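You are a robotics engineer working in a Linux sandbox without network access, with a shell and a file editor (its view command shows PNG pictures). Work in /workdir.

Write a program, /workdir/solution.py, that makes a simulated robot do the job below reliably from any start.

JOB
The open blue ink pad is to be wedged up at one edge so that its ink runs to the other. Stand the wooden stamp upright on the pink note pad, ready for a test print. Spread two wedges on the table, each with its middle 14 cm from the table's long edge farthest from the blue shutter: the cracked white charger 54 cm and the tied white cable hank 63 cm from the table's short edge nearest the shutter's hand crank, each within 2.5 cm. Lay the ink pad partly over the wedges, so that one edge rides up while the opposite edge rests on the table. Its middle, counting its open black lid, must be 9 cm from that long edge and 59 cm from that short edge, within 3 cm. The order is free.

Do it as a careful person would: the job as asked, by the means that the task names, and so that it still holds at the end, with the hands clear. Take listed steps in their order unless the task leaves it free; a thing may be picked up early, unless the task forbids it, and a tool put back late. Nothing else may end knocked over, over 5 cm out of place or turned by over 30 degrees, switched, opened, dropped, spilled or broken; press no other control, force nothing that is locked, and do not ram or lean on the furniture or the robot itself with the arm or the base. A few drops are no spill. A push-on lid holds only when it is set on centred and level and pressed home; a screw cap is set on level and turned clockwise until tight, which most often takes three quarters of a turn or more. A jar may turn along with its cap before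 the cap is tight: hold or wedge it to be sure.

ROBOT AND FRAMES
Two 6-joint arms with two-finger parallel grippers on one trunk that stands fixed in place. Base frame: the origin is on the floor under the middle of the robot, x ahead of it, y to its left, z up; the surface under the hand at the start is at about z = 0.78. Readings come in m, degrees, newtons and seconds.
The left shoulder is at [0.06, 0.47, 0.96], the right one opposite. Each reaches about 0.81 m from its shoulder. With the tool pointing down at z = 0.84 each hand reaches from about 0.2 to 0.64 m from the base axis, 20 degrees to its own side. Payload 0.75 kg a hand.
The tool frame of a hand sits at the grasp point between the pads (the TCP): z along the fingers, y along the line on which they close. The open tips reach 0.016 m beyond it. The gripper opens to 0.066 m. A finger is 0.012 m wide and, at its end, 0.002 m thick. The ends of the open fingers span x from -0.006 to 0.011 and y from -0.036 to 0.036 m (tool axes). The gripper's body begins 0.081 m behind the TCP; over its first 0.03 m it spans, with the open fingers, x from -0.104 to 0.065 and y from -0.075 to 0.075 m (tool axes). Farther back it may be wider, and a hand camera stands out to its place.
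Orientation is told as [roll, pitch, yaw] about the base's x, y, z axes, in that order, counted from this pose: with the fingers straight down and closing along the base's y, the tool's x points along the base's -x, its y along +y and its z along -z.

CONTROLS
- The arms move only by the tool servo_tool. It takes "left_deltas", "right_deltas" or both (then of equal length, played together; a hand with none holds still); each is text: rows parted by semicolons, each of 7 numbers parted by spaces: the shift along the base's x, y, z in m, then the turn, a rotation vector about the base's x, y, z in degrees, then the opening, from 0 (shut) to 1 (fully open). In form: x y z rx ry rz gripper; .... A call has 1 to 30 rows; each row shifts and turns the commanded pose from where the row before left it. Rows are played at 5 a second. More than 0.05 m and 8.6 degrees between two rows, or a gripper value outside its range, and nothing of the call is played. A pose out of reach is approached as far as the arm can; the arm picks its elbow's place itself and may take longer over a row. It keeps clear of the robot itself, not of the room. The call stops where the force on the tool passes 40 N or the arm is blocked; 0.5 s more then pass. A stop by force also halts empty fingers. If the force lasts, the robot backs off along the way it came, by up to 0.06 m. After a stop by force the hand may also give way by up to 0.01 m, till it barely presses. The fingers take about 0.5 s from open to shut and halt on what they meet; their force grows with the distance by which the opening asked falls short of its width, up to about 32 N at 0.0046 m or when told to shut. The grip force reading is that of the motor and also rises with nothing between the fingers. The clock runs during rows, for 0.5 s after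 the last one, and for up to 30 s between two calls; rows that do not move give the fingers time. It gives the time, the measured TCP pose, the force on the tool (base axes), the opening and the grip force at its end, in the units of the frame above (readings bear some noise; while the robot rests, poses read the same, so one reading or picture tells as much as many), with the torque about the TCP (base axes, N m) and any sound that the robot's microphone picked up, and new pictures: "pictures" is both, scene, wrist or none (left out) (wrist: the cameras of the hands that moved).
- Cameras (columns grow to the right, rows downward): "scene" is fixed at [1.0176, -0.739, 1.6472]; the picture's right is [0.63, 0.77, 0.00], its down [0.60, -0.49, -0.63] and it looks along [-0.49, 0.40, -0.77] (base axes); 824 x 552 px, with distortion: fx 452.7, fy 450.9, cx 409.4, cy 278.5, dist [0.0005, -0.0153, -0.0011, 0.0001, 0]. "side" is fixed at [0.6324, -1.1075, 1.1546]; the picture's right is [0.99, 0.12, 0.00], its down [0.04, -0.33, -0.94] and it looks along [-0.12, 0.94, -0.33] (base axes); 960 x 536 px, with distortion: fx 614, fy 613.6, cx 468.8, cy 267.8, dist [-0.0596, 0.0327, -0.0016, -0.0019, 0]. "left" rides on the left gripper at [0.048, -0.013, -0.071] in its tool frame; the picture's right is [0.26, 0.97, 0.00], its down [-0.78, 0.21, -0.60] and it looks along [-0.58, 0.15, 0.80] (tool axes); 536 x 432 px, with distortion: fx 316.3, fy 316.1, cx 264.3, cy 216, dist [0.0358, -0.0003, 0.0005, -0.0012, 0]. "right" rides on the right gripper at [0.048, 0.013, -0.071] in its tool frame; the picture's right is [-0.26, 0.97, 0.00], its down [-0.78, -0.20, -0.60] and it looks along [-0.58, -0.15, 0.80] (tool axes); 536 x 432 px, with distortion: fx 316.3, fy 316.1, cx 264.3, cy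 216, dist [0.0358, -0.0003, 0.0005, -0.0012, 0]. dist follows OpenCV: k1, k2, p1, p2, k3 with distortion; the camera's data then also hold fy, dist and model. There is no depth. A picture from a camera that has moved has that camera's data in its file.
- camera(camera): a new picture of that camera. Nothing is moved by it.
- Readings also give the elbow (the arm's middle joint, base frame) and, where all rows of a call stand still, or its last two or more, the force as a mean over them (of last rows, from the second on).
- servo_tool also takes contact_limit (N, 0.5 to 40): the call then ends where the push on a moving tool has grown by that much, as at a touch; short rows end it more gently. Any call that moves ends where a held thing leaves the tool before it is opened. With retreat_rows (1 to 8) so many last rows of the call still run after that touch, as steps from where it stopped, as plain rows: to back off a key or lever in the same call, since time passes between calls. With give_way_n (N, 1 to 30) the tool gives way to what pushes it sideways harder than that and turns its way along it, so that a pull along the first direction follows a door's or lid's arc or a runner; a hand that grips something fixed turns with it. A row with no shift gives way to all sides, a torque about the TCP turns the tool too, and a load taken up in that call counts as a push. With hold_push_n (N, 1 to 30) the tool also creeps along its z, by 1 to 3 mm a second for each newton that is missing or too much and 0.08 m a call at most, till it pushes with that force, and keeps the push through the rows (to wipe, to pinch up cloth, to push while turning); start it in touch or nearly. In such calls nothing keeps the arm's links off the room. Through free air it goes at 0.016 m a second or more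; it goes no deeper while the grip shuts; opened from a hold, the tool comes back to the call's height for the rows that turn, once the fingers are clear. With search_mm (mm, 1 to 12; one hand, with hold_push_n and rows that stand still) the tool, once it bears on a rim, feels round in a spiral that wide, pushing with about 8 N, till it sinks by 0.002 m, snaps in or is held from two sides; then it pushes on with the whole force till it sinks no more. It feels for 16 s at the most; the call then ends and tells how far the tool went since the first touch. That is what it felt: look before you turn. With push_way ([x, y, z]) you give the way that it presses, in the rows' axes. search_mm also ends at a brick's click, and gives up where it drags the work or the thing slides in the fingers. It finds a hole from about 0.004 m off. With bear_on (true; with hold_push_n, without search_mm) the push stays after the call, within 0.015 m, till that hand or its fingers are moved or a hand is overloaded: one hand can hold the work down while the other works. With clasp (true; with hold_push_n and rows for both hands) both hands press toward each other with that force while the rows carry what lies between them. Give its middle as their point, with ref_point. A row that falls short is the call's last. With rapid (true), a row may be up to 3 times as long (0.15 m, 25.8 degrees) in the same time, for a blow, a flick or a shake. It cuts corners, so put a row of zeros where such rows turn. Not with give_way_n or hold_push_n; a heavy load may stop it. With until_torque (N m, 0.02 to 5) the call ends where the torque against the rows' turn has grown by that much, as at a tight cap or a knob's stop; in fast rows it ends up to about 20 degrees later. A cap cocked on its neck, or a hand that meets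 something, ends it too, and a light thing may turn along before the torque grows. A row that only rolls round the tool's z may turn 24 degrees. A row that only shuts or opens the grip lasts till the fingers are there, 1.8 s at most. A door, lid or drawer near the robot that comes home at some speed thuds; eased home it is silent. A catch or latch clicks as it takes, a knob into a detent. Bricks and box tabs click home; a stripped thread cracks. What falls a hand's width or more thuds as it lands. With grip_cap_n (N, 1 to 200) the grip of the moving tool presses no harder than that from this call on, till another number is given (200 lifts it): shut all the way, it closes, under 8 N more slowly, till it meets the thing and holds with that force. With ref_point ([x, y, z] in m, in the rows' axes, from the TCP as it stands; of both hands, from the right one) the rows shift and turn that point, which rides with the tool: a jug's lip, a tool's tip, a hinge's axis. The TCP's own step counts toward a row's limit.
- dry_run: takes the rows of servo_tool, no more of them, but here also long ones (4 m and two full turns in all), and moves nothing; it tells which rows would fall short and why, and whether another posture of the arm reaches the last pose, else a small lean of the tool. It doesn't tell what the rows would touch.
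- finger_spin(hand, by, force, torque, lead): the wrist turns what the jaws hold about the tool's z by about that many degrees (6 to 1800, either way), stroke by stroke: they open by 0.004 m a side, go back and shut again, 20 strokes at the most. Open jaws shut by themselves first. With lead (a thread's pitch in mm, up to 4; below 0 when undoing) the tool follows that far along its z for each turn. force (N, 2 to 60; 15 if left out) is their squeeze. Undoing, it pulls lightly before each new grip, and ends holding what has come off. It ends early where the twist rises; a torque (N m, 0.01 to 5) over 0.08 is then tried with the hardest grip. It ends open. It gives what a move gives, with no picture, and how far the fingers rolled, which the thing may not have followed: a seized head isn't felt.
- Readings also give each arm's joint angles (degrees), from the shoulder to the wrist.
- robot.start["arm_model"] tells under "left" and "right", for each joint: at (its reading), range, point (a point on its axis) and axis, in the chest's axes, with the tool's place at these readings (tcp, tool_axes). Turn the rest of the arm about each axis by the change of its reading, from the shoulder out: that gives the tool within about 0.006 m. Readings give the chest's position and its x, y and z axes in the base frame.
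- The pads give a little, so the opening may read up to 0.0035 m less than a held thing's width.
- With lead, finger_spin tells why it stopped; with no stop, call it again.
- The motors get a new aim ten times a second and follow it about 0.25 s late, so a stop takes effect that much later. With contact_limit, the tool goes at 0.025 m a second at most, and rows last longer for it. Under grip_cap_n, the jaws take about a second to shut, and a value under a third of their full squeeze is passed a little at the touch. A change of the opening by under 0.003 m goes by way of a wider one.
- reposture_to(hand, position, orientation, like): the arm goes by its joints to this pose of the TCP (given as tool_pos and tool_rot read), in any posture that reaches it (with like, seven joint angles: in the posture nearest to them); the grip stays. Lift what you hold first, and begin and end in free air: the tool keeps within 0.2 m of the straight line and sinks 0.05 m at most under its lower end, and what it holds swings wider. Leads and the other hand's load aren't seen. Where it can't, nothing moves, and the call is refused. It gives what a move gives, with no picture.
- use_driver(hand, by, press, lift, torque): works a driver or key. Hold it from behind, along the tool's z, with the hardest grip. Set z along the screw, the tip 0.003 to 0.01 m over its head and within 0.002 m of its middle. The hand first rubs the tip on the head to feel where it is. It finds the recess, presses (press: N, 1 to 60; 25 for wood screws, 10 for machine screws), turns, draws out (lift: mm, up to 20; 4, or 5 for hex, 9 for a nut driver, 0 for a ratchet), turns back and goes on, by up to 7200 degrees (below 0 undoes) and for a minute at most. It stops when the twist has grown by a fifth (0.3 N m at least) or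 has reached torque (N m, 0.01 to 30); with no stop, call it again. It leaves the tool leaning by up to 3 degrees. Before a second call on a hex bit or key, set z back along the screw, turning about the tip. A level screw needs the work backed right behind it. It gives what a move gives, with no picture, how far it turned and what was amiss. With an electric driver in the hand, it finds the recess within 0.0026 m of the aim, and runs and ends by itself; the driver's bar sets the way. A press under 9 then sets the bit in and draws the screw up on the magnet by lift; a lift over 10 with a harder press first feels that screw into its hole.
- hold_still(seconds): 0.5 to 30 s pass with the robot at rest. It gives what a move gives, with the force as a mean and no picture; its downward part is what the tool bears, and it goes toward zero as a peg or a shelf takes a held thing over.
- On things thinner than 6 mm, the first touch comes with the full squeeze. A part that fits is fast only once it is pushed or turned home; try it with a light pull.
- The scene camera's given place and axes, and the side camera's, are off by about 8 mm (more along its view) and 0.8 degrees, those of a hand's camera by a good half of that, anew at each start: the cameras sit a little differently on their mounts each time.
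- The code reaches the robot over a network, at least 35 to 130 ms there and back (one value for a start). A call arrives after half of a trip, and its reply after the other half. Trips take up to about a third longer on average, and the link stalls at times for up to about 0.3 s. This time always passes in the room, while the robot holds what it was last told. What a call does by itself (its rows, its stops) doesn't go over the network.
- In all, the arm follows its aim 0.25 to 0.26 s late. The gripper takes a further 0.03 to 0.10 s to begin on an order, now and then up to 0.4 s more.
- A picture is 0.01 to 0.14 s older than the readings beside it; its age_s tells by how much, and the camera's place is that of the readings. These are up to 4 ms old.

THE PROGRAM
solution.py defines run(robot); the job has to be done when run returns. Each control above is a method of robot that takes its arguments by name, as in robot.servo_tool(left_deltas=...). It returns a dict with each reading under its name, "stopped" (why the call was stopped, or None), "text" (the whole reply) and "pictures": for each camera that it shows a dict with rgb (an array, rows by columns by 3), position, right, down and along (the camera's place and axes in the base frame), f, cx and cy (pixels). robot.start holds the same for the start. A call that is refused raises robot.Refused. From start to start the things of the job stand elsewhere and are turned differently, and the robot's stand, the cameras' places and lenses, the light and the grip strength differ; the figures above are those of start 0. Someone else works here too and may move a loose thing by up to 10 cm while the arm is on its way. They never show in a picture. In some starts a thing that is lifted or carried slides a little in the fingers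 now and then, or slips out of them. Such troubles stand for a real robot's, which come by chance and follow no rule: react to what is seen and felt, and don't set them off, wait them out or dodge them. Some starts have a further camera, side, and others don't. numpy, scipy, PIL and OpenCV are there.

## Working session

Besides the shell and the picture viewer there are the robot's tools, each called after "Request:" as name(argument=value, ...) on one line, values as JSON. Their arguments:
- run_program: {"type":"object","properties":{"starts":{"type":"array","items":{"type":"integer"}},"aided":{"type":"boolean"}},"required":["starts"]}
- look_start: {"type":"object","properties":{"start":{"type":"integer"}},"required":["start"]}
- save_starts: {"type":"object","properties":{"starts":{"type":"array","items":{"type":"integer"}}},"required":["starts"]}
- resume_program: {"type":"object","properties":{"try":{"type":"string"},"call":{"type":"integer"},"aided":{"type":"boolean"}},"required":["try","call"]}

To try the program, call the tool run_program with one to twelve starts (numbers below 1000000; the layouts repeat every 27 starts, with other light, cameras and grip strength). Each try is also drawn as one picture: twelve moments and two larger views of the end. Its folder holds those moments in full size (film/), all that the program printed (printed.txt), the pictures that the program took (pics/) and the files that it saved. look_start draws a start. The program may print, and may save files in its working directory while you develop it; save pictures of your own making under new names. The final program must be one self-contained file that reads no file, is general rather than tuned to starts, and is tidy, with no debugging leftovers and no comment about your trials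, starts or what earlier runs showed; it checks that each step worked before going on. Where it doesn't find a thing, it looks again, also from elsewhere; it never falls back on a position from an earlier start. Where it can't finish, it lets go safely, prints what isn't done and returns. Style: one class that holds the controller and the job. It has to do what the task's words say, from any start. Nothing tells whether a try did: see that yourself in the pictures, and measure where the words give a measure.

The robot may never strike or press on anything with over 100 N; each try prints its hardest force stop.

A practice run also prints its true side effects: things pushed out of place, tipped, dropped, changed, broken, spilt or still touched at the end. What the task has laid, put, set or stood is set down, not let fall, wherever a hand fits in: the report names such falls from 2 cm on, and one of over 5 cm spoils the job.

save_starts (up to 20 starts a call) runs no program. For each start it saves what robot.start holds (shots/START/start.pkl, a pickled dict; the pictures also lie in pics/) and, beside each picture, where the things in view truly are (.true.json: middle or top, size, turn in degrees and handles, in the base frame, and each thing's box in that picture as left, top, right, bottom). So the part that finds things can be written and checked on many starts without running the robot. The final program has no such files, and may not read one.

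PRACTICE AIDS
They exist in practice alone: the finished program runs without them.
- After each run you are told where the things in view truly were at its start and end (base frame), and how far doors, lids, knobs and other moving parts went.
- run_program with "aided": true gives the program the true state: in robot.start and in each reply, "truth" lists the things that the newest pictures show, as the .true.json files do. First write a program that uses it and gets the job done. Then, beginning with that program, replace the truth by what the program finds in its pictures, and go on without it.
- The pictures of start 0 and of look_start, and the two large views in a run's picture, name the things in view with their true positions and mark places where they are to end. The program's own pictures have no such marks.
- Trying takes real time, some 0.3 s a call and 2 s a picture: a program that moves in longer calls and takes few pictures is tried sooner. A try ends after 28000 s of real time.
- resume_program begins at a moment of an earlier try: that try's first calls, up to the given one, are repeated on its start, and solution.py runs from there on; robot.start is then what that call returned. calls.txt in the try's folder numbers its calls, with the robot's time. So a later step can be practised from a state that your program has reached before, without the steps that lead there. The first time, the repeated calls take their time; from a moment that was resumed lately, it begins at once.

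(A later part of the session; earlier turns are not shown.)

```bash
cd /workdir && ls && cat build.sh && wc -l src/* && cat src/a_head.py && cat src/e_job.py
```

```text
__pycache__
build.sh
crops.py
dev
exp
geo.py
kin.py
land.py
loc.py
mont.py
pics
recs.py
rest.py
runs
shots
sol.py
solution.py
src
src_old
start0
summ.py
t1.py
t10.py
t11.py
t12.py
t13.py
t14.py
t15.py
t16.py
t17.py
t18.py
t19.py
t2.py
t20.py
t21.py
t22.py
t23.py
t24.py
t25.py
t26.py
t27.py
t28.py
t3.py
t4.py
t5.py
t6.py
t7.py
t8.py
t9.py
v
vis.py
#!/bin/bash
cd /workdir
cat src/a_head.py src/b_geom.py src/c_table.py src/d_things.py src/e_job.py > solution.py
cp solution.py sol.py
[ -n "$1" ] && cat "$@" >> solution.py
python3 -m py_compile solution.py
   44 src/a_head.py
  116 src/b_geom.py
  223 src/c_table.py
  238 src/d_things.py
  629 src/e_job.py
 1250 total
from collections import Counter
from itertools import product
from types import SimpleNamespace

import cv2
import numpy as np
from scipy.ndimage import map_coordinates
from scipy.optimize import least_squares, minimize
from scipy.spatial.transform import Rotation

TABLE_Z = 0.78
TABLE = np.array([0.76, 1.22])
MAP_STEP = 0.002
UP = np.array([0.0, 0.0, 1.0])
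TOOL_DOWN = np.diag([-1.0, 1.0, -1.0])
FULL_OPENING = 0.066
TIP = np.array([0.003, 0.0, 0.016])
JOINTS = [0, 1, 3, 4, 5, 6]
FRICTION_LAG = np.radians([0.17, 0.85, 0.3, 0.2, 0.27, 0.25])

REACH = 0.597
HAND_LENGTH = 0.2
BOX_HEIGHT = 0.061
NOTES_HEIGHT = 0.01
FOUND = 0.4
UNSEEN = 0.6

# Where the middles belong, in the table's frame: its origin is under the table's middle, its axes are the base's.
CORNER = TABLE / 2 * (-1, 1)
TARGETS = {'charger': CORNER + (0.14, -0.54), 'hank': CORNER + (0.14, -0.63), 'pad': CORNER + (0.09, -0.59)}

# The wedges differ in height, so the tilted pad meets them at different spans from its foot. Turning the whole
# arrangement a little lets both lie near their targets.
SPANS = {'charger': 0.088, 'hank': 0.043}
PAD_TILT = np.radians(16.5)
PAD_YAW = 0.1
SUPPORTS = {'pad': ('charger', 'hank'), 'stamp': ('notes',), 'charger': (), 'hank': ()}


# Ways in which a thing may rest, as (z, roll, pitch).
FLAT = (TABLE_Z, 0, 0)
LYING = (TABLE_Z + 0.016, np.pi / 2, 0)
ON_BOX = (TABLE_Z + BOX_HEIGHT, 0, 0)
WEDGED = (TABLE_Z + 0.055 * np.sin(PAD_TILT), 0, -PAD_TILT)


# ---------------------------------------------------------------- the controller and the job

class InkPadJob:
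    """Spreads the wedges, stands the stamp on the notes and lays the ink pad over the wedges.

    Poses are true poses in the table's frame. The hands find theirs from the table's grain.
    """

    def __init__(self, robot):
        self.robot = robot
        self.centre = np.zeros(3)
        self.scene = self.map = None
        self.poses = {}
        self.tries = Counter()
        self.arms = [self.make_arm(name) for name in ('left', 'right')]
        self.read(robot.start)

    # ------------------------------------------------------------ arms

    def make_arm(self, name):
        model, chest = self.robot.start['arm_model'][name], np.array(self.robot.start['chest position'])
        axes = np.array(model['axis'])[JOINTS]
        return SimpleNamespace(
            name=name, axes=axes / np.linalg.norm(axes, axis=1, keepdims=True), q0=np.radians(model['at'])[JOINTS],
            points=np.array(model['point'])[JOINTS] + chest, limits=np.radians(model['range'])[JOINTS],
            p0=np.array(model['tcp']) + chest, R0=Rotation.from_matrix(np.array(model['tool_axes']).T).as_matrix(),
            lag=np.zeros(6), aim=None, order=FULL_OPENING, mount=None, postures=[], errors=[], weights=None, load=None)

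    def read(self, reply):
        for arm in self.arms:
            arm.p = np.array(reply[f'{arm.name}_tool_pos'])
            arm.R = Rotation.from_euler('xyz', reply[f'{arm.name}_tool_rot'], degrees=True).as_matrix() @ TOOL_DOWN
            arm.q = joint_angles(arm, arm.p, arm.R, np.radians(reply[f'{arm.name}_joint angles'])[JOINTS])
            arm.opening = reply[f'{arm.name}_opening']

    def error(self, arm, q):
        """The shift and the turn that take the read tool pose to the true one."""
        error = error_kernel(arm, [q], arm.postures) @ arm.weights if arm.postures else np.zeros(6)
        return error[:3] - self.centre, turn(error[3:])

    def learn_error(self, arm, p, R):
        arm.postures.append(arm.q)
        arm.errors.append(np.r_[p + self.centre - arm.p, turn_between(arm.R, R)])
        noise = np.diag(np.tile(np.repeat([0.001, 0.004], 3), len(arm.errors)) ** 2)
        arm.weights = np.linalg.solve(error_kernel(arm, arm.postures, arm.postures) + noise, np.concatenate(arm.errors))

    def hand(self, arm, q=None):
        """The true pose of the hand, now or in a posture."""
        p, R = (arm.p, arm.R) if q is None else tool_pose(arm, q)[:2]
        shift, twist = self.error(arm, arm.q if q is None else q)
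        return p + shift, twist @ R

    def posture(self, arm, p, R):
        """Joint angles for a true pose, with the wrist bent down; a pose out of reach is drawn toward the shoulder."""
        wrist = p + self.centre - HAND_LENGTH * R[:, 2] - arm.points[1]
        heading = -np.arctan2(wrist[1], wrist[0])
        q = np.array([heading, 0.3, 1.4, 0.0, 1.2, heading + np.arctan2(-R[0, 1], R[1, 1])])
        for _ in range(2):
            shift, twist = self.error(arm, q)
            at, axes = p - shift, twist.T @ R
            wrist = at - HAND_LENGTH * axes[:, 2] - arm.points[1]
            excess = max(0.0, 1 - np.sqrt(REACH ** 2 - wrist[2] ** 2) / np.linalg.norm(wrist[:2]))
            q = joint_angles(arm, at - excess * wrist * (1, 1, 0), axes, q)
            if np.sin(q[4]) < 0:
                q[3:] = q[3] + np.pi, -q[4], q[5] + np.pi
        return np.clip((q + np.pi) % (2 * np.pi) - np.pi, arm.limits[:, 0] + 0.07, arm.limits[:, 1] - 0.07)

    def play(self, arm, rows, **options):
        for start in range(0, len(rows), 30):
            text = ';'.join(' '.join(f'{value:.5f}' for value in (*row, arm.order / FULL_OPENING))
                            for row in rows[start:start + 30])
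            reply = self.robot.servo_tool(**{f'{arm.name}_deltas': text}, **options)
            self.read(reply)
            if reply['stopped']:
                arm.lag = np.zeros(6)
                raise RuntimeError(f'the {arm.name} arm stopped: {reply["stopped"]}')
        return reply

    def move(self, arm, *poses, step=0.025):
        """Go through the poses in straight lines, with each joint led by as much as its friction holds it back."""
        q, arm.aim, rows = arm.q, tool_pose(arm, arm.q + arm.lag), []
        for pose in poses:
            q_from, q_to = q, self.posture(arm, *pose)
            p_from, p_to = tool_pose(arm, q_from)[0], tool_pose(arm, q_to)[0]
            count = int(max(np.linalg.norm(p_to - p_from), 0.22 * abs(q_to - q_from).max()) / step) + 1
            for share in np.arange(1, count + 1) / count:
                between = q_from + share * (q_to - q_from)
                ahead = joint_angles(arm, p_from + share * (p_to - p_from), tool_pose(arm, between)[1], between)
                arm.lag = np.clip(arm.lag + 15 * (ahead - q), -FRICTION_LAG, FRICTION_LAG)
                q, before, arm.aim = ahead, arm.aim, tool_pose(arm, ahead + arm.lag)
                row = np.r_[arm.aim[0] - before[0], np.degrees(turn_between(before[1], arm.aim[1]))]
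                parts = int(max(np.linalg.norm(row[:3]) / 0.045, np.linalg.norm(row[3:]) / 8)) + 1
                rows += [row / parts] * parts
        self.play(arm, rows + [np.zeros(6)])
        if arm.q[4] < 0 or np.linalg.norm(arm.p - arm.aim[0]) > 0.06:
            raise RuntimeError(f'the {arm.name} arm has not followed')

    def settle(self, arm, p, R):
        """Correct what is left of a move's error, in free air."""
        for _ in range(2):
            at, axes = self.hand(arm)
            if np.linalg.norm((at - p) * (1, 1, 0.5)) > 0.002 or np.linalg.norm(turn_between(axes, R)) > 0.02:
                self.move(arm, (p, R))

    def descend(self, arm, p, R, within):
        """Go slowly down to a pose, and follow up where friction keeps the hand above it."""
        for _ in range(3):
            self.move(arm, (p, R), step=0.004)
            if self.hand(arm)[0][2] - p[2] < within:
                break

    def touch_down(self, arm, p, R):
        """Descend to a pose just beyond a touch, and take the push off again."""
        self.descend(arm, p, R, 0.0065)
        arm.lag = np.zeros(6)
        self.play(arm, [np.r_[arm.p - arm.aim[0], np.degrees(turn_between(arm.aim[1], arm.R))], np.zeros(6)])

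    def unwind(self, arm):
        """Lift a hand whose wrist has flipped over, and turn the wrist back."""
        self.play(arm, [np.r_[0.02 * UP, 0, 0, 0]] * int(max(1, (TABLE_Z + 0.3 - arm.p[2]) / 0.02)))
        q = self.posture(arm, self.hand(arm)[0], TOOL_DOWN)
        p, R, _ = tool_pose(arm, q)
        angles = Rotation.from_matrix(R @ TOOL_DOWN).as_euler('xyz', degrees=True)
        self.read(self.robot.reposture_to(hand=arm.name, position=p.tolist(), orientation=angles.tolist(),
                                          like=np.insert(np.degrees(q), 2, 0).tolist()))
        arm.lag = np.zeros(6)

    def grip(self, arm, opening):
        if opening != arm.order:
            arm.order = opening
            self.play(arm, [np.zeros(6)] * 3)

    def obstacles(self, *ignored):
        stand = np.array([-TABLE[0] / 2 - 0.22, 0, TABLE_Z]), np.eye(3), np.array([0.2, 1.0, 0.07])
        return [stand] + [solid for name, pose in self.poses.items() if name not in (*ignored, 'sheet')
                          for solid in solids(name, pose)]

    def route_gap(self, arm, postures, obstacles):
        """The least room around the hand and its load on the way through the postures."""
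        least = 1.0
        for q_from, q_to in zip(postures, postures[1:]):
            p_from, p_to = self.hand(arm, q_from)[0], self.hand(arm, q_to)[0]
            twist = self.error(arm, (q_from + q_to) / 2)[1]
            count = int(max(np.linalg.norm(p_to - p_from), 0.1 * abs(q_to - q_from).max()) / 0.015) + 2
            for share in np.linspace(0, 1, count):
                p, R = p_from + share * (p_to - p_from), twist @ tool_pose(arm, q_from + share * (q_to - q_from))[1]
                least = min(least, hand_gap(p, R, max(arm.order, arm.opening), obstacles))
                if arm.load:
                    points = arm.load.points @ R.T + p
                    least = min(least, gap(points, obstacles), points[:, 2].min() - TABLE_Z)
        return least

    def route(self, arm, p, R):
        """Waypoints of the lowest clear way from the hand's pose to another."""
        at, axes = self.hand(arm)
        obstacles = self.obstacles(arm.load.name) if arm.load else self.obstacles()
        margin = 0.012 if arm.load else 0.02
        aside = np.cross(UP, p - at) / (np.linalg.norm((p - at)[:2]) + 0.02)
        options = []
        for rise in (0.0, 0.008, 0.016, 0.028, 0.045, 0.07, 0.1, 0.14):
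            a, b = (np.r_[end[:2], max(at[2], p[2]) + rise] for end in (at, p))
            q_a, q_b = self.posture(arm, a, axes), self.posture(arm, b, R)
            for detour in (0.0, 0.05, -0.05, 0.1, -0.1) if arm.load else (0.0,):
                via = [((a + b) / 2 + detour * aside, self.hand(arm, (q_a + q_b) / 2)[1])] if detour else []
                room = self.route_gap(arm, [q_a, *(self.posture(arm, *pose) for pose in via), q_b], obstacles)
                options.append((room, [(a, axes), *via, (b, R), (p, R)]))
                if room >= margin:
                    return options[-1][1]
        return max(options, key=first)[1]

    def travel(self, arm, p, R):
        self.move(arm, *self.route(arm, p, R))

    def park(self, arm):
        p = arm.points[1] * (1, 0.7, 1) + (0.17, 0, 0.06) - self.centre
        if np.linalg.norm(self.hand(arm)[0] - p) > 0.03:
            self.travel(arm, p, yawed(np.arctan2(-0.3 * arm.points[1][1], 0.3)) @ TOOL_DOWN)
        self.grip(arm, FULL_OPENING)

    def clear_away(self):
        for arm in self.arms:
            self.park(arm)
        return True

    # ------------------------------------------------------------ seeing

    def scene_view(self):
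        view = make_view(self.robot.camera(camera='scene')['pictures']['scene'])
        return moved(view, self.scene.R, self.scene.C) if self.scene else view

    def map_table(self):
        for _ in range(4):
            found = find_table(self.scene_view())
            if found:
                self.scene, self.centre = found
                self.map = top_view(self.scene, GROUND)
                return
        raise RuntimeError('the table was not found')

    def hand_view(self, arm):
        """A picture from the hand, at its true pose and with the fingers and their load blanked."""
        view = make_view(self.play(arm, [np.zeros(6)], pictures='wrist')['pictures'][arm.name])
        mount = moved(view, arm.R.T @ view.R, (view.C - arm.p) @ arm.R)
        if not arm.mount and arm.order == FULL_OPENING:
            arm.mount = find_mount(mount, arm.opening)
            if arm.mount:
                arm.postures, arm.errors = [], []
        mount = arm.mount or mount
        p, R = self.hand(arm)
        view = moved(view, R @ mount.R, p + R @ mount.C)
        found = locate(view, self.map, p, (0.02, 0.006) if arm.postures else (0.05, 0.012))
        if found:
            R = found.R @ mount.R.T
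            self.learn_error(arm, found.C - R @ mount.C, R)
            p, R = self.hand(arm)
            view = moved(view, R @ mount.R, p + R @ mount.C)
        hiders = fingers(arm.opening) + ([arm.load.points] if arm.load else [])
        return blanked(view, [points @ R.T + p for points in hiders])

    def view_from_above(self, arm, place):
        """Go where the hand's camera has a good view of the place, and take it."""
        for other in self.arms:
            if other is not arm:
                self.park(other)
        away = place[:2] + self.centre[:2] - arm.points[1][:2]
        axes = yawed(np.arctan2(away[1], away[0]))
        self.grip(arm, FULL_OPENING)
        for back, height in ((0.045, 0.13), (0.07, 0.17), (0.02, 0.2)):
            known = len(arm.postures)
            offset = -max(back, np.linalg.norm(away) - 0.53), -0.018 * np.sign(arm.points[1][1]), height
            self.travel(arm, place[:3] + axes @ offset, axes @ TOOL_DOWN)
            view = self.hand_view(arm)
            if arm.mount and len(arm.postures) != known:
                break
        return view

    def look_at(self, arm, name):
        """Update a thing's pose from above; tells whether it was there."""
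        pose = self.poses[name]
        return self.inspect(self.view_from_above(arm, pose[:3] + axes_of(pose) @ MODELS[name].looks[0][2].mean(0)), name)

    def rests(self, name):
        """The ways in which a thing may rest, as (z, roll, pitch)."""
        return {'pad': [ON_BOX, FLAT, WEDGED], 'stamp': [FLAT, LYING]}.get(name, [FLAT])

    def on_notes(self, pose, within=0.038):
        notes = self.poses.get('notes')
< truncated lines 358-465 >
...d':
            return miss < 0.019 and (abs(self.pad_lead(name, pose)) < 0.004 + slack or self.is_done('pad'))
        goal = self.pad_goal()
        offset, axes = (pose - goal)[:3] @ yawed(goal[5]), yawed(goal[5]).T @ axes_of(pose)
        square = abs(offset[0]) < 0.007 + slack and abs(axes[1, 0]) < 0.2
        tilted = -0.45 < axes[0, 2] < -0.17 and abs(axes[1, 2]) < 0.06 + 10 * slack
        return miss < 0.022 and square and tilted and bodies(name, pose)[0][:, 2].min() < TABLE_Z + 0.005

    def goals(self, name):
        """Poses that finish a thing, each with a cost."""
        if name == 'stamp':
            angles = np.arange(16) * np.pi / 8
            return [(0.3 * np.sin(2 * angle) ** 2, self.poses['notes'] + (0, 0, NOTES_HEIGHT, 0, 0, angle)) for angle in angles]
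        if name == 'pad':
            goal = self.pad_goal()
            return [(0.0, goal), (1.0, np.r_[goal[:4], -goal[4], goal[5] + np.pi])]
        charger, goals = name == 'charger', []
        for square, skew in product(np.arange(0, 6, np.pi / 2 if charger else np.pi), (0, 0.2, -0.2, 0.4, -0.4)):
            pose = np.r_[TARGETS[name], TABLE_Z, 0, 0, PAD_YAW + square + skew]
            ahead = -self.pad_lead(name, pose)
            inward = max(0.0, np.sin(square + skew) if charger else -8 * skew)
            if abs(ahead) < 0.013:
                pose[:3] += yawed(PAD_YAW) @ (ahead, 0, 0)
                goals.append((4 * skew ** 2 + (ahead / 0.025) ** 2 + 0.3 * inward, pose))
        return goals

    def rest_stops(self, name):
        """Poses in which a thing can wait where both hands reach it."""
        zone = [(np.r_[TARGETS['pad'] + (0.02, 0), TABLE_Z], np.eye(3), np.array([0.1, 0.1, 0.1]))]
        stops, rest = [], LYING if self.poses[name][3] > 1 else FLAT
        for place in grid((-0.31, -0.35), (-0.08, 0.4), 0.05, TABLE_Z).reshape(-1, 3):
            far = [np.linalg.norm(place[:2] + self.centre[:2] - arm.points[1][:2]) for arm in self.arms]
            for yaw in (0.0, np.pi) if name == 'pad' else np.arange(8) * np.pi / 4:
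                pose = np.r_[place[:2], rest, yaw]
                points = np.concatenate(bodies(name, pose))
                if np.linalg.norm(place[:2] - self.poses[name][:2]) > 0.04 and gap(points, self.obstacles(name)) > 0.025:
                    if name in ('charger', 'hank') or gap(points, zone) > 0:
                        stops.append((10 * (np.linalg.norm(place[:2] - TARGETS['pad']) if name == 'pad' else max(far)), pose))
        return sorted(stops, key=first)[:80]

    # ------------------------------------------------------------ planning a grasp

    def grasps(self, name):
        """Costs, places and axes of the hand around a thing, and the skews by which shutting it turns the thing."""
        model, pose = MODELS[name], self.poses[name]
        axes, grasps = axes_of(pose), []
        if name == 'pad':
            for (cost, point, heading), flip in product(model.lid_walls, (0, np.pi)):
                R = axes @ yawed(heading + flip) @ TOOL_DOWN
                grasps.append((cost, pose[:3] + axes @ point - R @ TIP, R, 0.0))
            return grasps
        sides, rolls = [(0.0, 0.0, 0.003)], (0, 0.13, -0.13, 0.26, -0.26)
        if name == 'charger':
            sides.append((1.5, np.pi / 2, 0.013))
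        if name == 'stamp':
            lying = [(0.0, np.pi / 2, 0.003), (1.0, np.pi / 2, 0.0125)]
            sides, rolls = lying if pose[3] > 1 else [(0.0, k * np.pi / 6, 0.003) for k in range(6)], (0,)
        point, tips = pose[:3] + axes @ model.grip, np.concatenate(fingers(model.opening)) - TIP
        for (cost, heading, floor), flip, pitch, roll, skew in product(sides, (0, np.pi), np.linspace(-0.8, 0.8, 15),
                                                                       rolls, model.skews):
            R = yawed(pose[5] + heading + flip + skew) @ turn((roll, 0, 0)) @ turn((0, pitch, 0)) @ TOOL_DOWN
            depth = min(0.022, (point[2] + (tips @ R[2]).min() - TABLE_Z - floor) / -R[2, 2])
            cost += (pitch / 0.8) ** 2 + (roll / 0.26) ** 2 + (0.5 + 2 * abs(skew) / max(model.skews) if skew else 0)
            if depth > 0 or (heading and depth > -0.006):
                grasps.append((cost, point + depth * R[:, 2] - R @ TIP, R, skew))
        return grasps

    def stretch_cost(self, arm, p, R):
        shift, twist = self.error(arm, arm.postures[-1] if arm.postures else arm.q)
        stretch = np.linalg.norm(p - shift - HAND_LENGTH * R[..., 2] @ twist - arm.points[1], axis=-1)
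        return np.where(stretch < REACH, 0.8 * ((stretch - 0.56).clip(0) / 0.035) ** 2, np.inf)

    def pose_cost(self, arm, name, p, R, obstacles):
        """The cost of a hand's pose for its lack of room and for its posture."""
        backs = (0.003 if name == 'pad' else 0.0, 0.025, 0.05)
        room = min(hand_gap(p - back * R[:, 2], R, MODELS[name].opening, obstacles) for back in backs)
        if room < 0.004:
            return np.inf
        q = self.posture(arm, p, R)
        at, axes = self.hand(arm, q)
        if np.linalg.norm(at - p) > 0.003 or np.linalg.norm(turn_between(axes, R)) > 0.02 or q[4] < 0.3 \
                or (q < arm.limits[:, 0] + 0.12).any() or (q > arm.limits[:, 1] - 0.12).any():
            return np.inf
        return (max(0, 0.02 - room) / 0.014) ** 2 + 0.5 * (q[5] / np.pi) ** 2 + 0.2 * q[3] ** 2 + 4 * max(0, 0.5 - q[4]) ** 2

    def plan(self, name, goals, arms):
        """The cheapest way to take a thing to one of the goals, or None."""
        start, obstacles = self.poses[name], self.obstacles(name)
        beside = self.obstacles(name, *SUPPORTS[name])
        goals = [(cost, goal) for cost, goal in goals if gap(np.concatenate(bodies(name, goal)), beside) > 0.005]
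        if not goals:
            return None
        costs, places, turns, skews = map(np.array, zip(*self.grasps(name)))
        held, ends = np.array([twisted(name, start, skew) for skew in skews]), np.array([goal for _, goal in goals])
        changes = axes_of(ends)[:, None] @ axes_of(held).transpose(0, 2, 1)
        ends, end_turns = (changes @ (places - held[:, :3])[..., None])[..., 0] + ends[:, None, :3], changes @ turns
        awkward = 0.5 * (np.arccos(-end_turns[..., 2, 2].clip(-1, 1)) / 0.8) ** 2
        if name == 'pad':
            awkward += 60 * (ends[..., 2].max() - ends[..., 2])
        best = None
        for arm in arms:
            totals = costs + self.stretch_cost(arm, places, turns) + self.stretch_cost(arm, ends, end_turns) + awkward
            totals += np.array([[cost] for cost, _ in goals])
            picks, tried = {}, 0
            for i, j in zip(*np.unravel_index(np.argsort(totals, axis=None), totals.shape)):
                if totals[i, j] >= (best.cost if best else np.inf) or tried > 200:
                    break
                if j not in picks:
                    picks[j] = self.pose_cost(arm, name, places[j], turns[j], obstacles)
                cost = totals[i, j] + picks[j]
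                if cost < (best.cost if best else np.inf):
                    cost, tried = cost + self.pose_cost(arm, name, ends[i, j], end_turns[i, j], obstacles), tried + 1
                if cost < (best.cost if best else np.inf):
                    best = SimpleNamespace(cost=cost, name=name, arm=arm, pick=(places[j], turns[j], skews[j]),
                                           goal=goals[i][1])
        return best

    # ------------------------------------------------------------ moving a thing

    def transfer(self, plan, goals):
        """Look at the goal and at the thing, take the thing there and look at the result."""
        arm, name = plan.arm, plan.name
        self.tries[name] += 1
        view = self.view_from_above(arm, plan.goal)
        for support in SUPPORTS[name] if goals == self.goals else ():
            if not self.inspect(view, support, trust=0.02):
                raise RuntimeError(f'the {support} is not where it was')
        if not self.look_at(arm, name):
            raise RuntimeError(f'the {name} is not where it was')
        plan = self.plan(name, goals(name), [arm])
        if not plan:
            raise RuntimeError(f'the {arm.name} hand cannot move the {name} from where it is')
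        self.pick(arm, name, *plan.pick)
        self.put(arm, name, self.carry(arm, name, plan.goal))
        self.look_at(arm, name)

    def pick(self, arm, name, p, R, skew):
        model, planned = MODELS[name], self.poses[name]
        self.travel(arm, p - 0.065 * R[:, 2] + 0.015 * R[:, 0], R)
        if not self.inspect(self.hand_view(arm), name, trust=min(0.1 * self.tries[name], 0.4)):
            raise RuntimeError(f'the {name} is not where it was')
        pose = self.poses[name]
        change = axes_of(pose) @ axes_of(planned).T
        if self.shift(name, planned, pose) > 0.012 or np.linalg.norm(turn_between(np.eye(3), change)) > 0.25:
            raise RuntimeError(f'the {name} has moved')
        p, R = pose[:3] + change @ (p - planned[:3]), change @ R
        self.grip(arm, model.opening)
        near = p - (0.02 if name == 'pad' else 0.035) * R[:, 2]
        self.move(arm, (near, R), step=0.012)
        self.settle(arm, near, R)
        if name == 'pad':
            self.touch_down(arm, p + 0.004 * R[:, 2], R)
        else:
            self.descend(arm, p, R, 0.004)
        self.grip(arm, 0.0)
        if not 0.4 * model.width < arm.opening < model.width + 0.012:
            raise RuntimeError(f'the fingers missed the {name}')
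        (at, axes), pose = self.hand(arm), twisted(name, pose, skew)
        pose[:2] += axes[:2, 1] * (axes[:, 1] @ (at + axes @ TIP - p - R @ TIP))
        points = np.concatenate(bodies(name, pose))
        arm.load = SimpleNamespace(name=name, points=(points - at) @ axes, p=(pose[:3] - at) @ axes,
                                   R=axes.T @ axes_of(pose))
        self.move(arm, (at + 0.02 * UP, axes), step=0.006)
        self.check_hold(arm)

    def check_hold(self, arm):
        if arm.opening < 0.4 * MODELS[arm.load.name].width:
            raise RuntimeError(f'the {arm.load.name} has left the fingers')

    def holding(self, arm, pose, lift=0.0):
        """The hand's pose when its load is at a pose."""
        R = axes_of(pose) @ arm.load.R.T
        return pose[:3] + lift * UP - R @ arm.load.p, R

    def carry(self, arm, name, goal):
        """Bring the load over its goal and return that; where the notes have moved, the goal moves with them."""
        for _ in range(4):
            level = np.r_[goal[:3], goal[3:5] * (name != 'pad'), goal[5]]
            self.travel(arm, *self.holding(arm, level, 0.035 if name == 'pad' else 0.018))
            view = self.hand_view(arm)
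            self.check_hold(arm)
            if name != 'stamp' or not self.on_notes(goal):
                break
            notes, found = self.poses['notes'], self.inspect(view, 'notes', trust=0.1)
            if found and self.on_notes(goal, within=0.012):
                self.poses['notes'] = notes
                break
            obstacles = self.obstacles(name)
            options = [(cost + self.pose_cost(arm, name, *self.holding(arm, pose), obstacles), pose)
                       for cost, pose in (self.goals(name) if found else ())]
            goal = min(options + [(100, self.poses[name])], key=first)[1]
        return goal

    def put(self, arm, name, goal):
        self.move(arm, self.holding(arm, goal, 0.012), step=0.008)
        self.settle(arm, *self.holding(arm, goal, 0.012))
        self.touch_down(arm, *self.holding(arm, goal, 0.0 if name == 'pad' else -0.003))
        self.poses[name] = goal.copy()
        self.let_go(arm, 0.016 if name == 'pad' else MODELS[name].opening)

    def let_go(self, arm, opening):
        arm.load = None
        self.grip(arm, opening)
        p, R = self.hand(arm)
        self.move(arm, (p - 0.05 * R[:, 2], R), step=0.01)

    def recover(self, arm):
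        """After a mishap: set down what is still held, get the fingers clear and look where the load has gone."""
        if arm.q[4] < 0:
            self.unwind(arm)
        (p, R), load = self.hand(arm), arm.load
        if load and arm.opening > 0.4 * MODELS[load.name].width:
            points, obstacles, drop = load.points @ R.T + p, self.obstacles(load.name), 0.0
            while gap(points - drop * UP, obstacles) > 0.001 and points[:, 2].min() - drop > TABLE_Z:
                drop += 0.001
            self.move(arm, (p - drop * UP, R), step=0.005)
        if arm.order < FULL_OPENING or p[2] < TABLE_Z + 0.1:
            self.let_go(arm, min(FULL_OPENING, arm.opening + 0.015))
        if load:
            self.seek(load.name, [np.r_[(p + R @ load.p)[:2], FLAT, 0]])

    # ------------------------------------------------------------ the job

    def undone(self):
        return [name for name in ('charger', 'hank', 'stamp', 'pad') if not self.is_done(name)]

    def step(self):
        """Move one thing on: to its goal or, where none can go there, to a rest stop. Tells whether one could move."""
        undone = self.undone()
        wedged = 'charger' not in undone and 'hank' not in undone
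        ready = [name for name in undone if name in self.poses and (wedged or name != 'pad')
                 and (name != 'stamp' or 'notes' in self.poses)]
        plans = [plan for plan in (self.plan(name, self.goals(name), self.arms) for name in ready) if plan]
        plans = [plan for plan in plans if plan.name != 'pad'] or plans
        if plans:
            self.transfer(next((plan for plan in plans if plan.cost < 3.5), plans[0]), self.goals)
            return True
        in_the_way = ['pad'] if 'pad' in self.poses and not wedged \
            and np.linalg.norm(self.poses['pad'][:2] - TARGETS['pad']) < 0.12 else []
        for name in in_the_way + ready:
            plan = self.plan(name, self.rest_stops(name), self.arms)
            if plan:
                self.transfer(plan, self.rest_stops)
                return True
        return False

    def advance(self):
        """Check everything and move one thing on; tells whether there is nothing more to do."""
        if not self.scene:
            self.clear_away()
            self.map_table()
        self.survey()
        return not self.undone() or not self.step()

    def persist(self, action, attempts):
        """Repeat an action, recovering from mishaps, until it tells that it has finished."""
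        for _ in range(attempts):
            try:
                for arm in self.arms:
                    self.recover(arm)
                if action():
                    return
            except (RuntimeError, ValueError, self.robot.Refused) as mishap:
                print(f'Looking again, because {mishap}.')

    def run(self):
        self.persist(self.advance, 24)
        self.persist(self.clear_away, 3)
        print(f'Not done: {", ".join(self.undone())}.' if self.undone() else 'The job is done.')


def run(robot):
    InkPadJob(robot).run()
```

```bash
cd /workdir && sed -n 245,375p src/e_job.py
```

```text
        """The ways in which a thing may rest, as (z, roll, pitch)."""
        return {'pad': [ON_BOX, FLAT, WEDGED], 'stamp': [FLAT, LYING]}.get(name, [FLAT])

    def on_notes(self, pose, within=0.038):
        notes = self.poses.get('notes')
        return notes is not None and abs((pose[:3] - notes[:3]) @ axes_of(notes))[:2].max() < within

    def rest_stamp(self, view, pose):
        """The stamp's pose, raised where its block or its knob rests on the notes."""
        foot, knob = (NOTES_HEIGHT * self.on_notes(pose[:3] + axes_of(pose) @ (0, 0, z), 0.04) for z in (0.01, 0.062))
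        raised = pose + (0, 0, foot, (foot - knob) / 0.052, 0, 0)
        return refine(view, 'stamp', raised, (0.006, 0.006, 0, 0, 0, 0.1))[1] if foot or knob else pose

    def spot(self, view, name, hiders, near=None, rests=None, trust=0.0):
        """A thing's pose in a view, or None. It is sought near a pose or all over the table.

        Where its known pose is borne out or hidden, that is tried too and favoured by trust.
        """
        view = blanked(view, [body for other in hiders if other in self.poses and other not in (name, 'notes')
                              and (name, other) != ('pad', 'box') for body in bodies(other, self.poses[other])])
        low, high = (-TABLE / 2, TABLE / 2) if near is None else (near[:2] - 0.14, near[:2] + 0.14)
        fit, pose = max((search(view, name, low, high, rest) for rest in rests or self.rests(name)), key=first)
        if fit > 0 and name == 'pad' and not rests:
            pose = rest_pad(view, pose)
        if fit > 0 and name == 'stamp':
            pose = self.rest_stamp(view, pose)
        options = [(FOUND, None)]
        if fit > 0 and likeness(view, name, pose[None])[0] > FOUND:
            options.append((likeness(view, name, pose[None], hidden=UNSEEN)[0], pose))
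        if name in self.poses:
            fit, pose = refine(view, name, self.poses[name], hidden=UNSEEN, pull=0.003)
            options.append((fit + trust, pose))
        pose = max(options, key=first)[1]
        return read_print(view, pose) if name == 'charger' and pose is not None else pose

    def note(self, name, pose):
        if pose is None:
            self.poses.pop(name, None)
            return
        self.poses[name] = pose
        if name == 'pad' and pose[2] > TABLE_Z + 0.75 * BOX_HEIGHT:
            self.poses['box'] = np.r_[pose[:2], TABLE_Z, 0, 0, pose[5]]

    def inspect(self, view, name, trust=0.0):
        """Update a thing's pose from a hand's view, or forget it; tells whether it was there."""
        known = self.poses[name]
        self.note(name, self.spot(view, name, self.poses, known, [known[2:5]] if trust else None, trust))
        return name in self.poses

    def survey(self):
        """Check all poses with the scene camera, and have the hands look for what has moved or doesn't show."""
        self.clear_away()
        view, fresh, hiders, doubts = self.scene_view(), not self.poses, ['box'], {}
        for name in ('stack', 'pad', 'sheet', 'notes', 'stamp', 'charger', 'hank'):
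            known, movable = self.poses.get(name), name not in ('stack', 'sheet')
            if known is None or movable:
                rests = [ON_BOX] if fresh and name == 'pad' else self.rests(name)
                pose = self.spot(view, name, hiders, rests=rests, trust=0.1)
                if not movable or (fresh and pose is not None):
                    self.note(name, pose)
                elif known is None or pose is None or self.shift(name, known, pose) > 0.012:
                    doubts[name] = [hint for hint in (known, pose) if hint is not None]
            hiders.append(name)
        for name, hints in doubts.items():
            self.seek(name, hints)

    def shift(self, name, a, b):
        """How far the place where a thing is gripped lies apart in two of its poses."""
        point = getattr(MODELS[name], 'grip', (0, 0, 0))
        return np.linalg.norm(a[:3] + axes_of(a) @ point - b[:3] - axes_of(b) @ point)

    def nearest_arm(self, place):
        return min(self.arms, key=lambda arm: np.linalg.norm(place[:2] + self.centre[:2] - arm.points[1][:2]))

    def seek(self, name, hints):
        """Look for a thing with the hands' cameras: at the hinted poses, then all over the near side of the table."""
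        for hint in hints:
            self.poses[name] = hint
            if self.look_at(self.nearest_arm(hint), name):
                return
        for y, x in product((-0.4, -0.2, 0.0, 0.2, 0.4), (-0.28, -0.1)):
            place = np.array([x, y, TABLE_Z + 0.1])
            arm = self.nearest_arm(place)
            self.note(name, self.spot(self.view_from_above(arm, place), name, self.poses))
            if name in self.poses and self.look_at(arm, name):
                return

    # ------------------------------------------------------------ where things belong

    def pad_lead(self, wedge, pose, yaw=PAD_YAW):
        """How far ahead of its target the pad's middle must lie, at this yaw, to bear on a wedge at a pose."""
        crest = MODELS[wedge].crest @ axes_of(pose).T + pose[:3]
        ahead = (crest[:, :2] - TARGETS['pad']) @ (np.cos(yaw), np.sin(yaw))
        return ahead.min() - SPANS[wedge] + 0.055 * np.cos(PAD_TILT) - 0.008 * np.sin(PAD_TILT)

    def pad_goal(self):
        """The pad's pose with its foot on the table and its underside on both wedges as they lie."""
        options = []
        for yaw in PAD_YAW + np.linspace(-0.2, 0.2, 41):
            leads = [self.pad_lead(wedge, self.poses[wedge], yaw) for wedge in SPANS]
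            options.append((np.ptp(leads) + 0.01 * abs(yaw - PAD_YAW), (yaw, np.mean(leads))))
        yaw, lead = min(options, key=first)[1]
        offset = yawed(yaw) @ (lead + 0.008 * np.sin(PAD_TILT), 0.004, 0.055 * np.sin(PAD_TILT))
        return np.r_[np.r_[TARGETS['pad'], TABLE_Z] + offset, 0, -PAD_TILT, yaw]

    def is_done(self, name):
        if any(needed not in self.poses for needed in (name, *SUPPORTS[name])):
            return False
        pose, slack = self.poses[name], 0.002 * self.tries[name]
        if name == 'stamp':
            return pose[3] < 1 and self.on_notes(pose, within=0.014)
        miss = np.linalg.norm((pose[:3] + axes_of(pose) @ (0, 0, 0.008))[:2] - TARGETS[name])
        if name != 'pad':
            return miss < 0.019 and (abs(self.pad_lead(name, pose)) < 0.004 + slack or self.is_done('pad'))
        goal = self.pad_goal()
        offset, axes = (pose - goal)[:3] @ yawed(goal[5]), yawed(goal[5]).T @ axes_of(pose)
        square = abs(offset[0]) < 0.007 + slack and abs(axes[1, 0]) < 0.2
        tilted = -0.45 < axes[0, 2] < -0.17 and abs(axes[1, 2]) < 0.06 + 10 * slack
        return miss < 0.022 and square and tilted and bodies(name, pose)[0][:, 2].min() < TABLE_Z + 0.005

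    def goals(self, name):
        """Poses that finish a thing, each with a cost."""
        if name == 'stamp':
            angles = np.arange(16) * np.pi / 8
            return [(0.3 * np.sin(2 * angle) ** 2, self.poses['notes'] + (0, 0, NOTES_HEIGHT, 0, 0, angle)) for angle in angles]
        if name == 'pad':
            goal = self.pad_goal()
            return [(0.0, goal), (1.0, np.r_[goal[:4], -goal[4], goal[5] + np.pi])]
        charger, goals = name == 'charger', []
        for square, skew in product(np.arange(0, 6, np.pi / 2 if charger else np.pi), (0, 0.2, -0.2, 0.4, -0.4)):
            pose = np.r_[TARGETS[name], TABLE_Z, 0, 0, PAD_YAW + square + skew]
```

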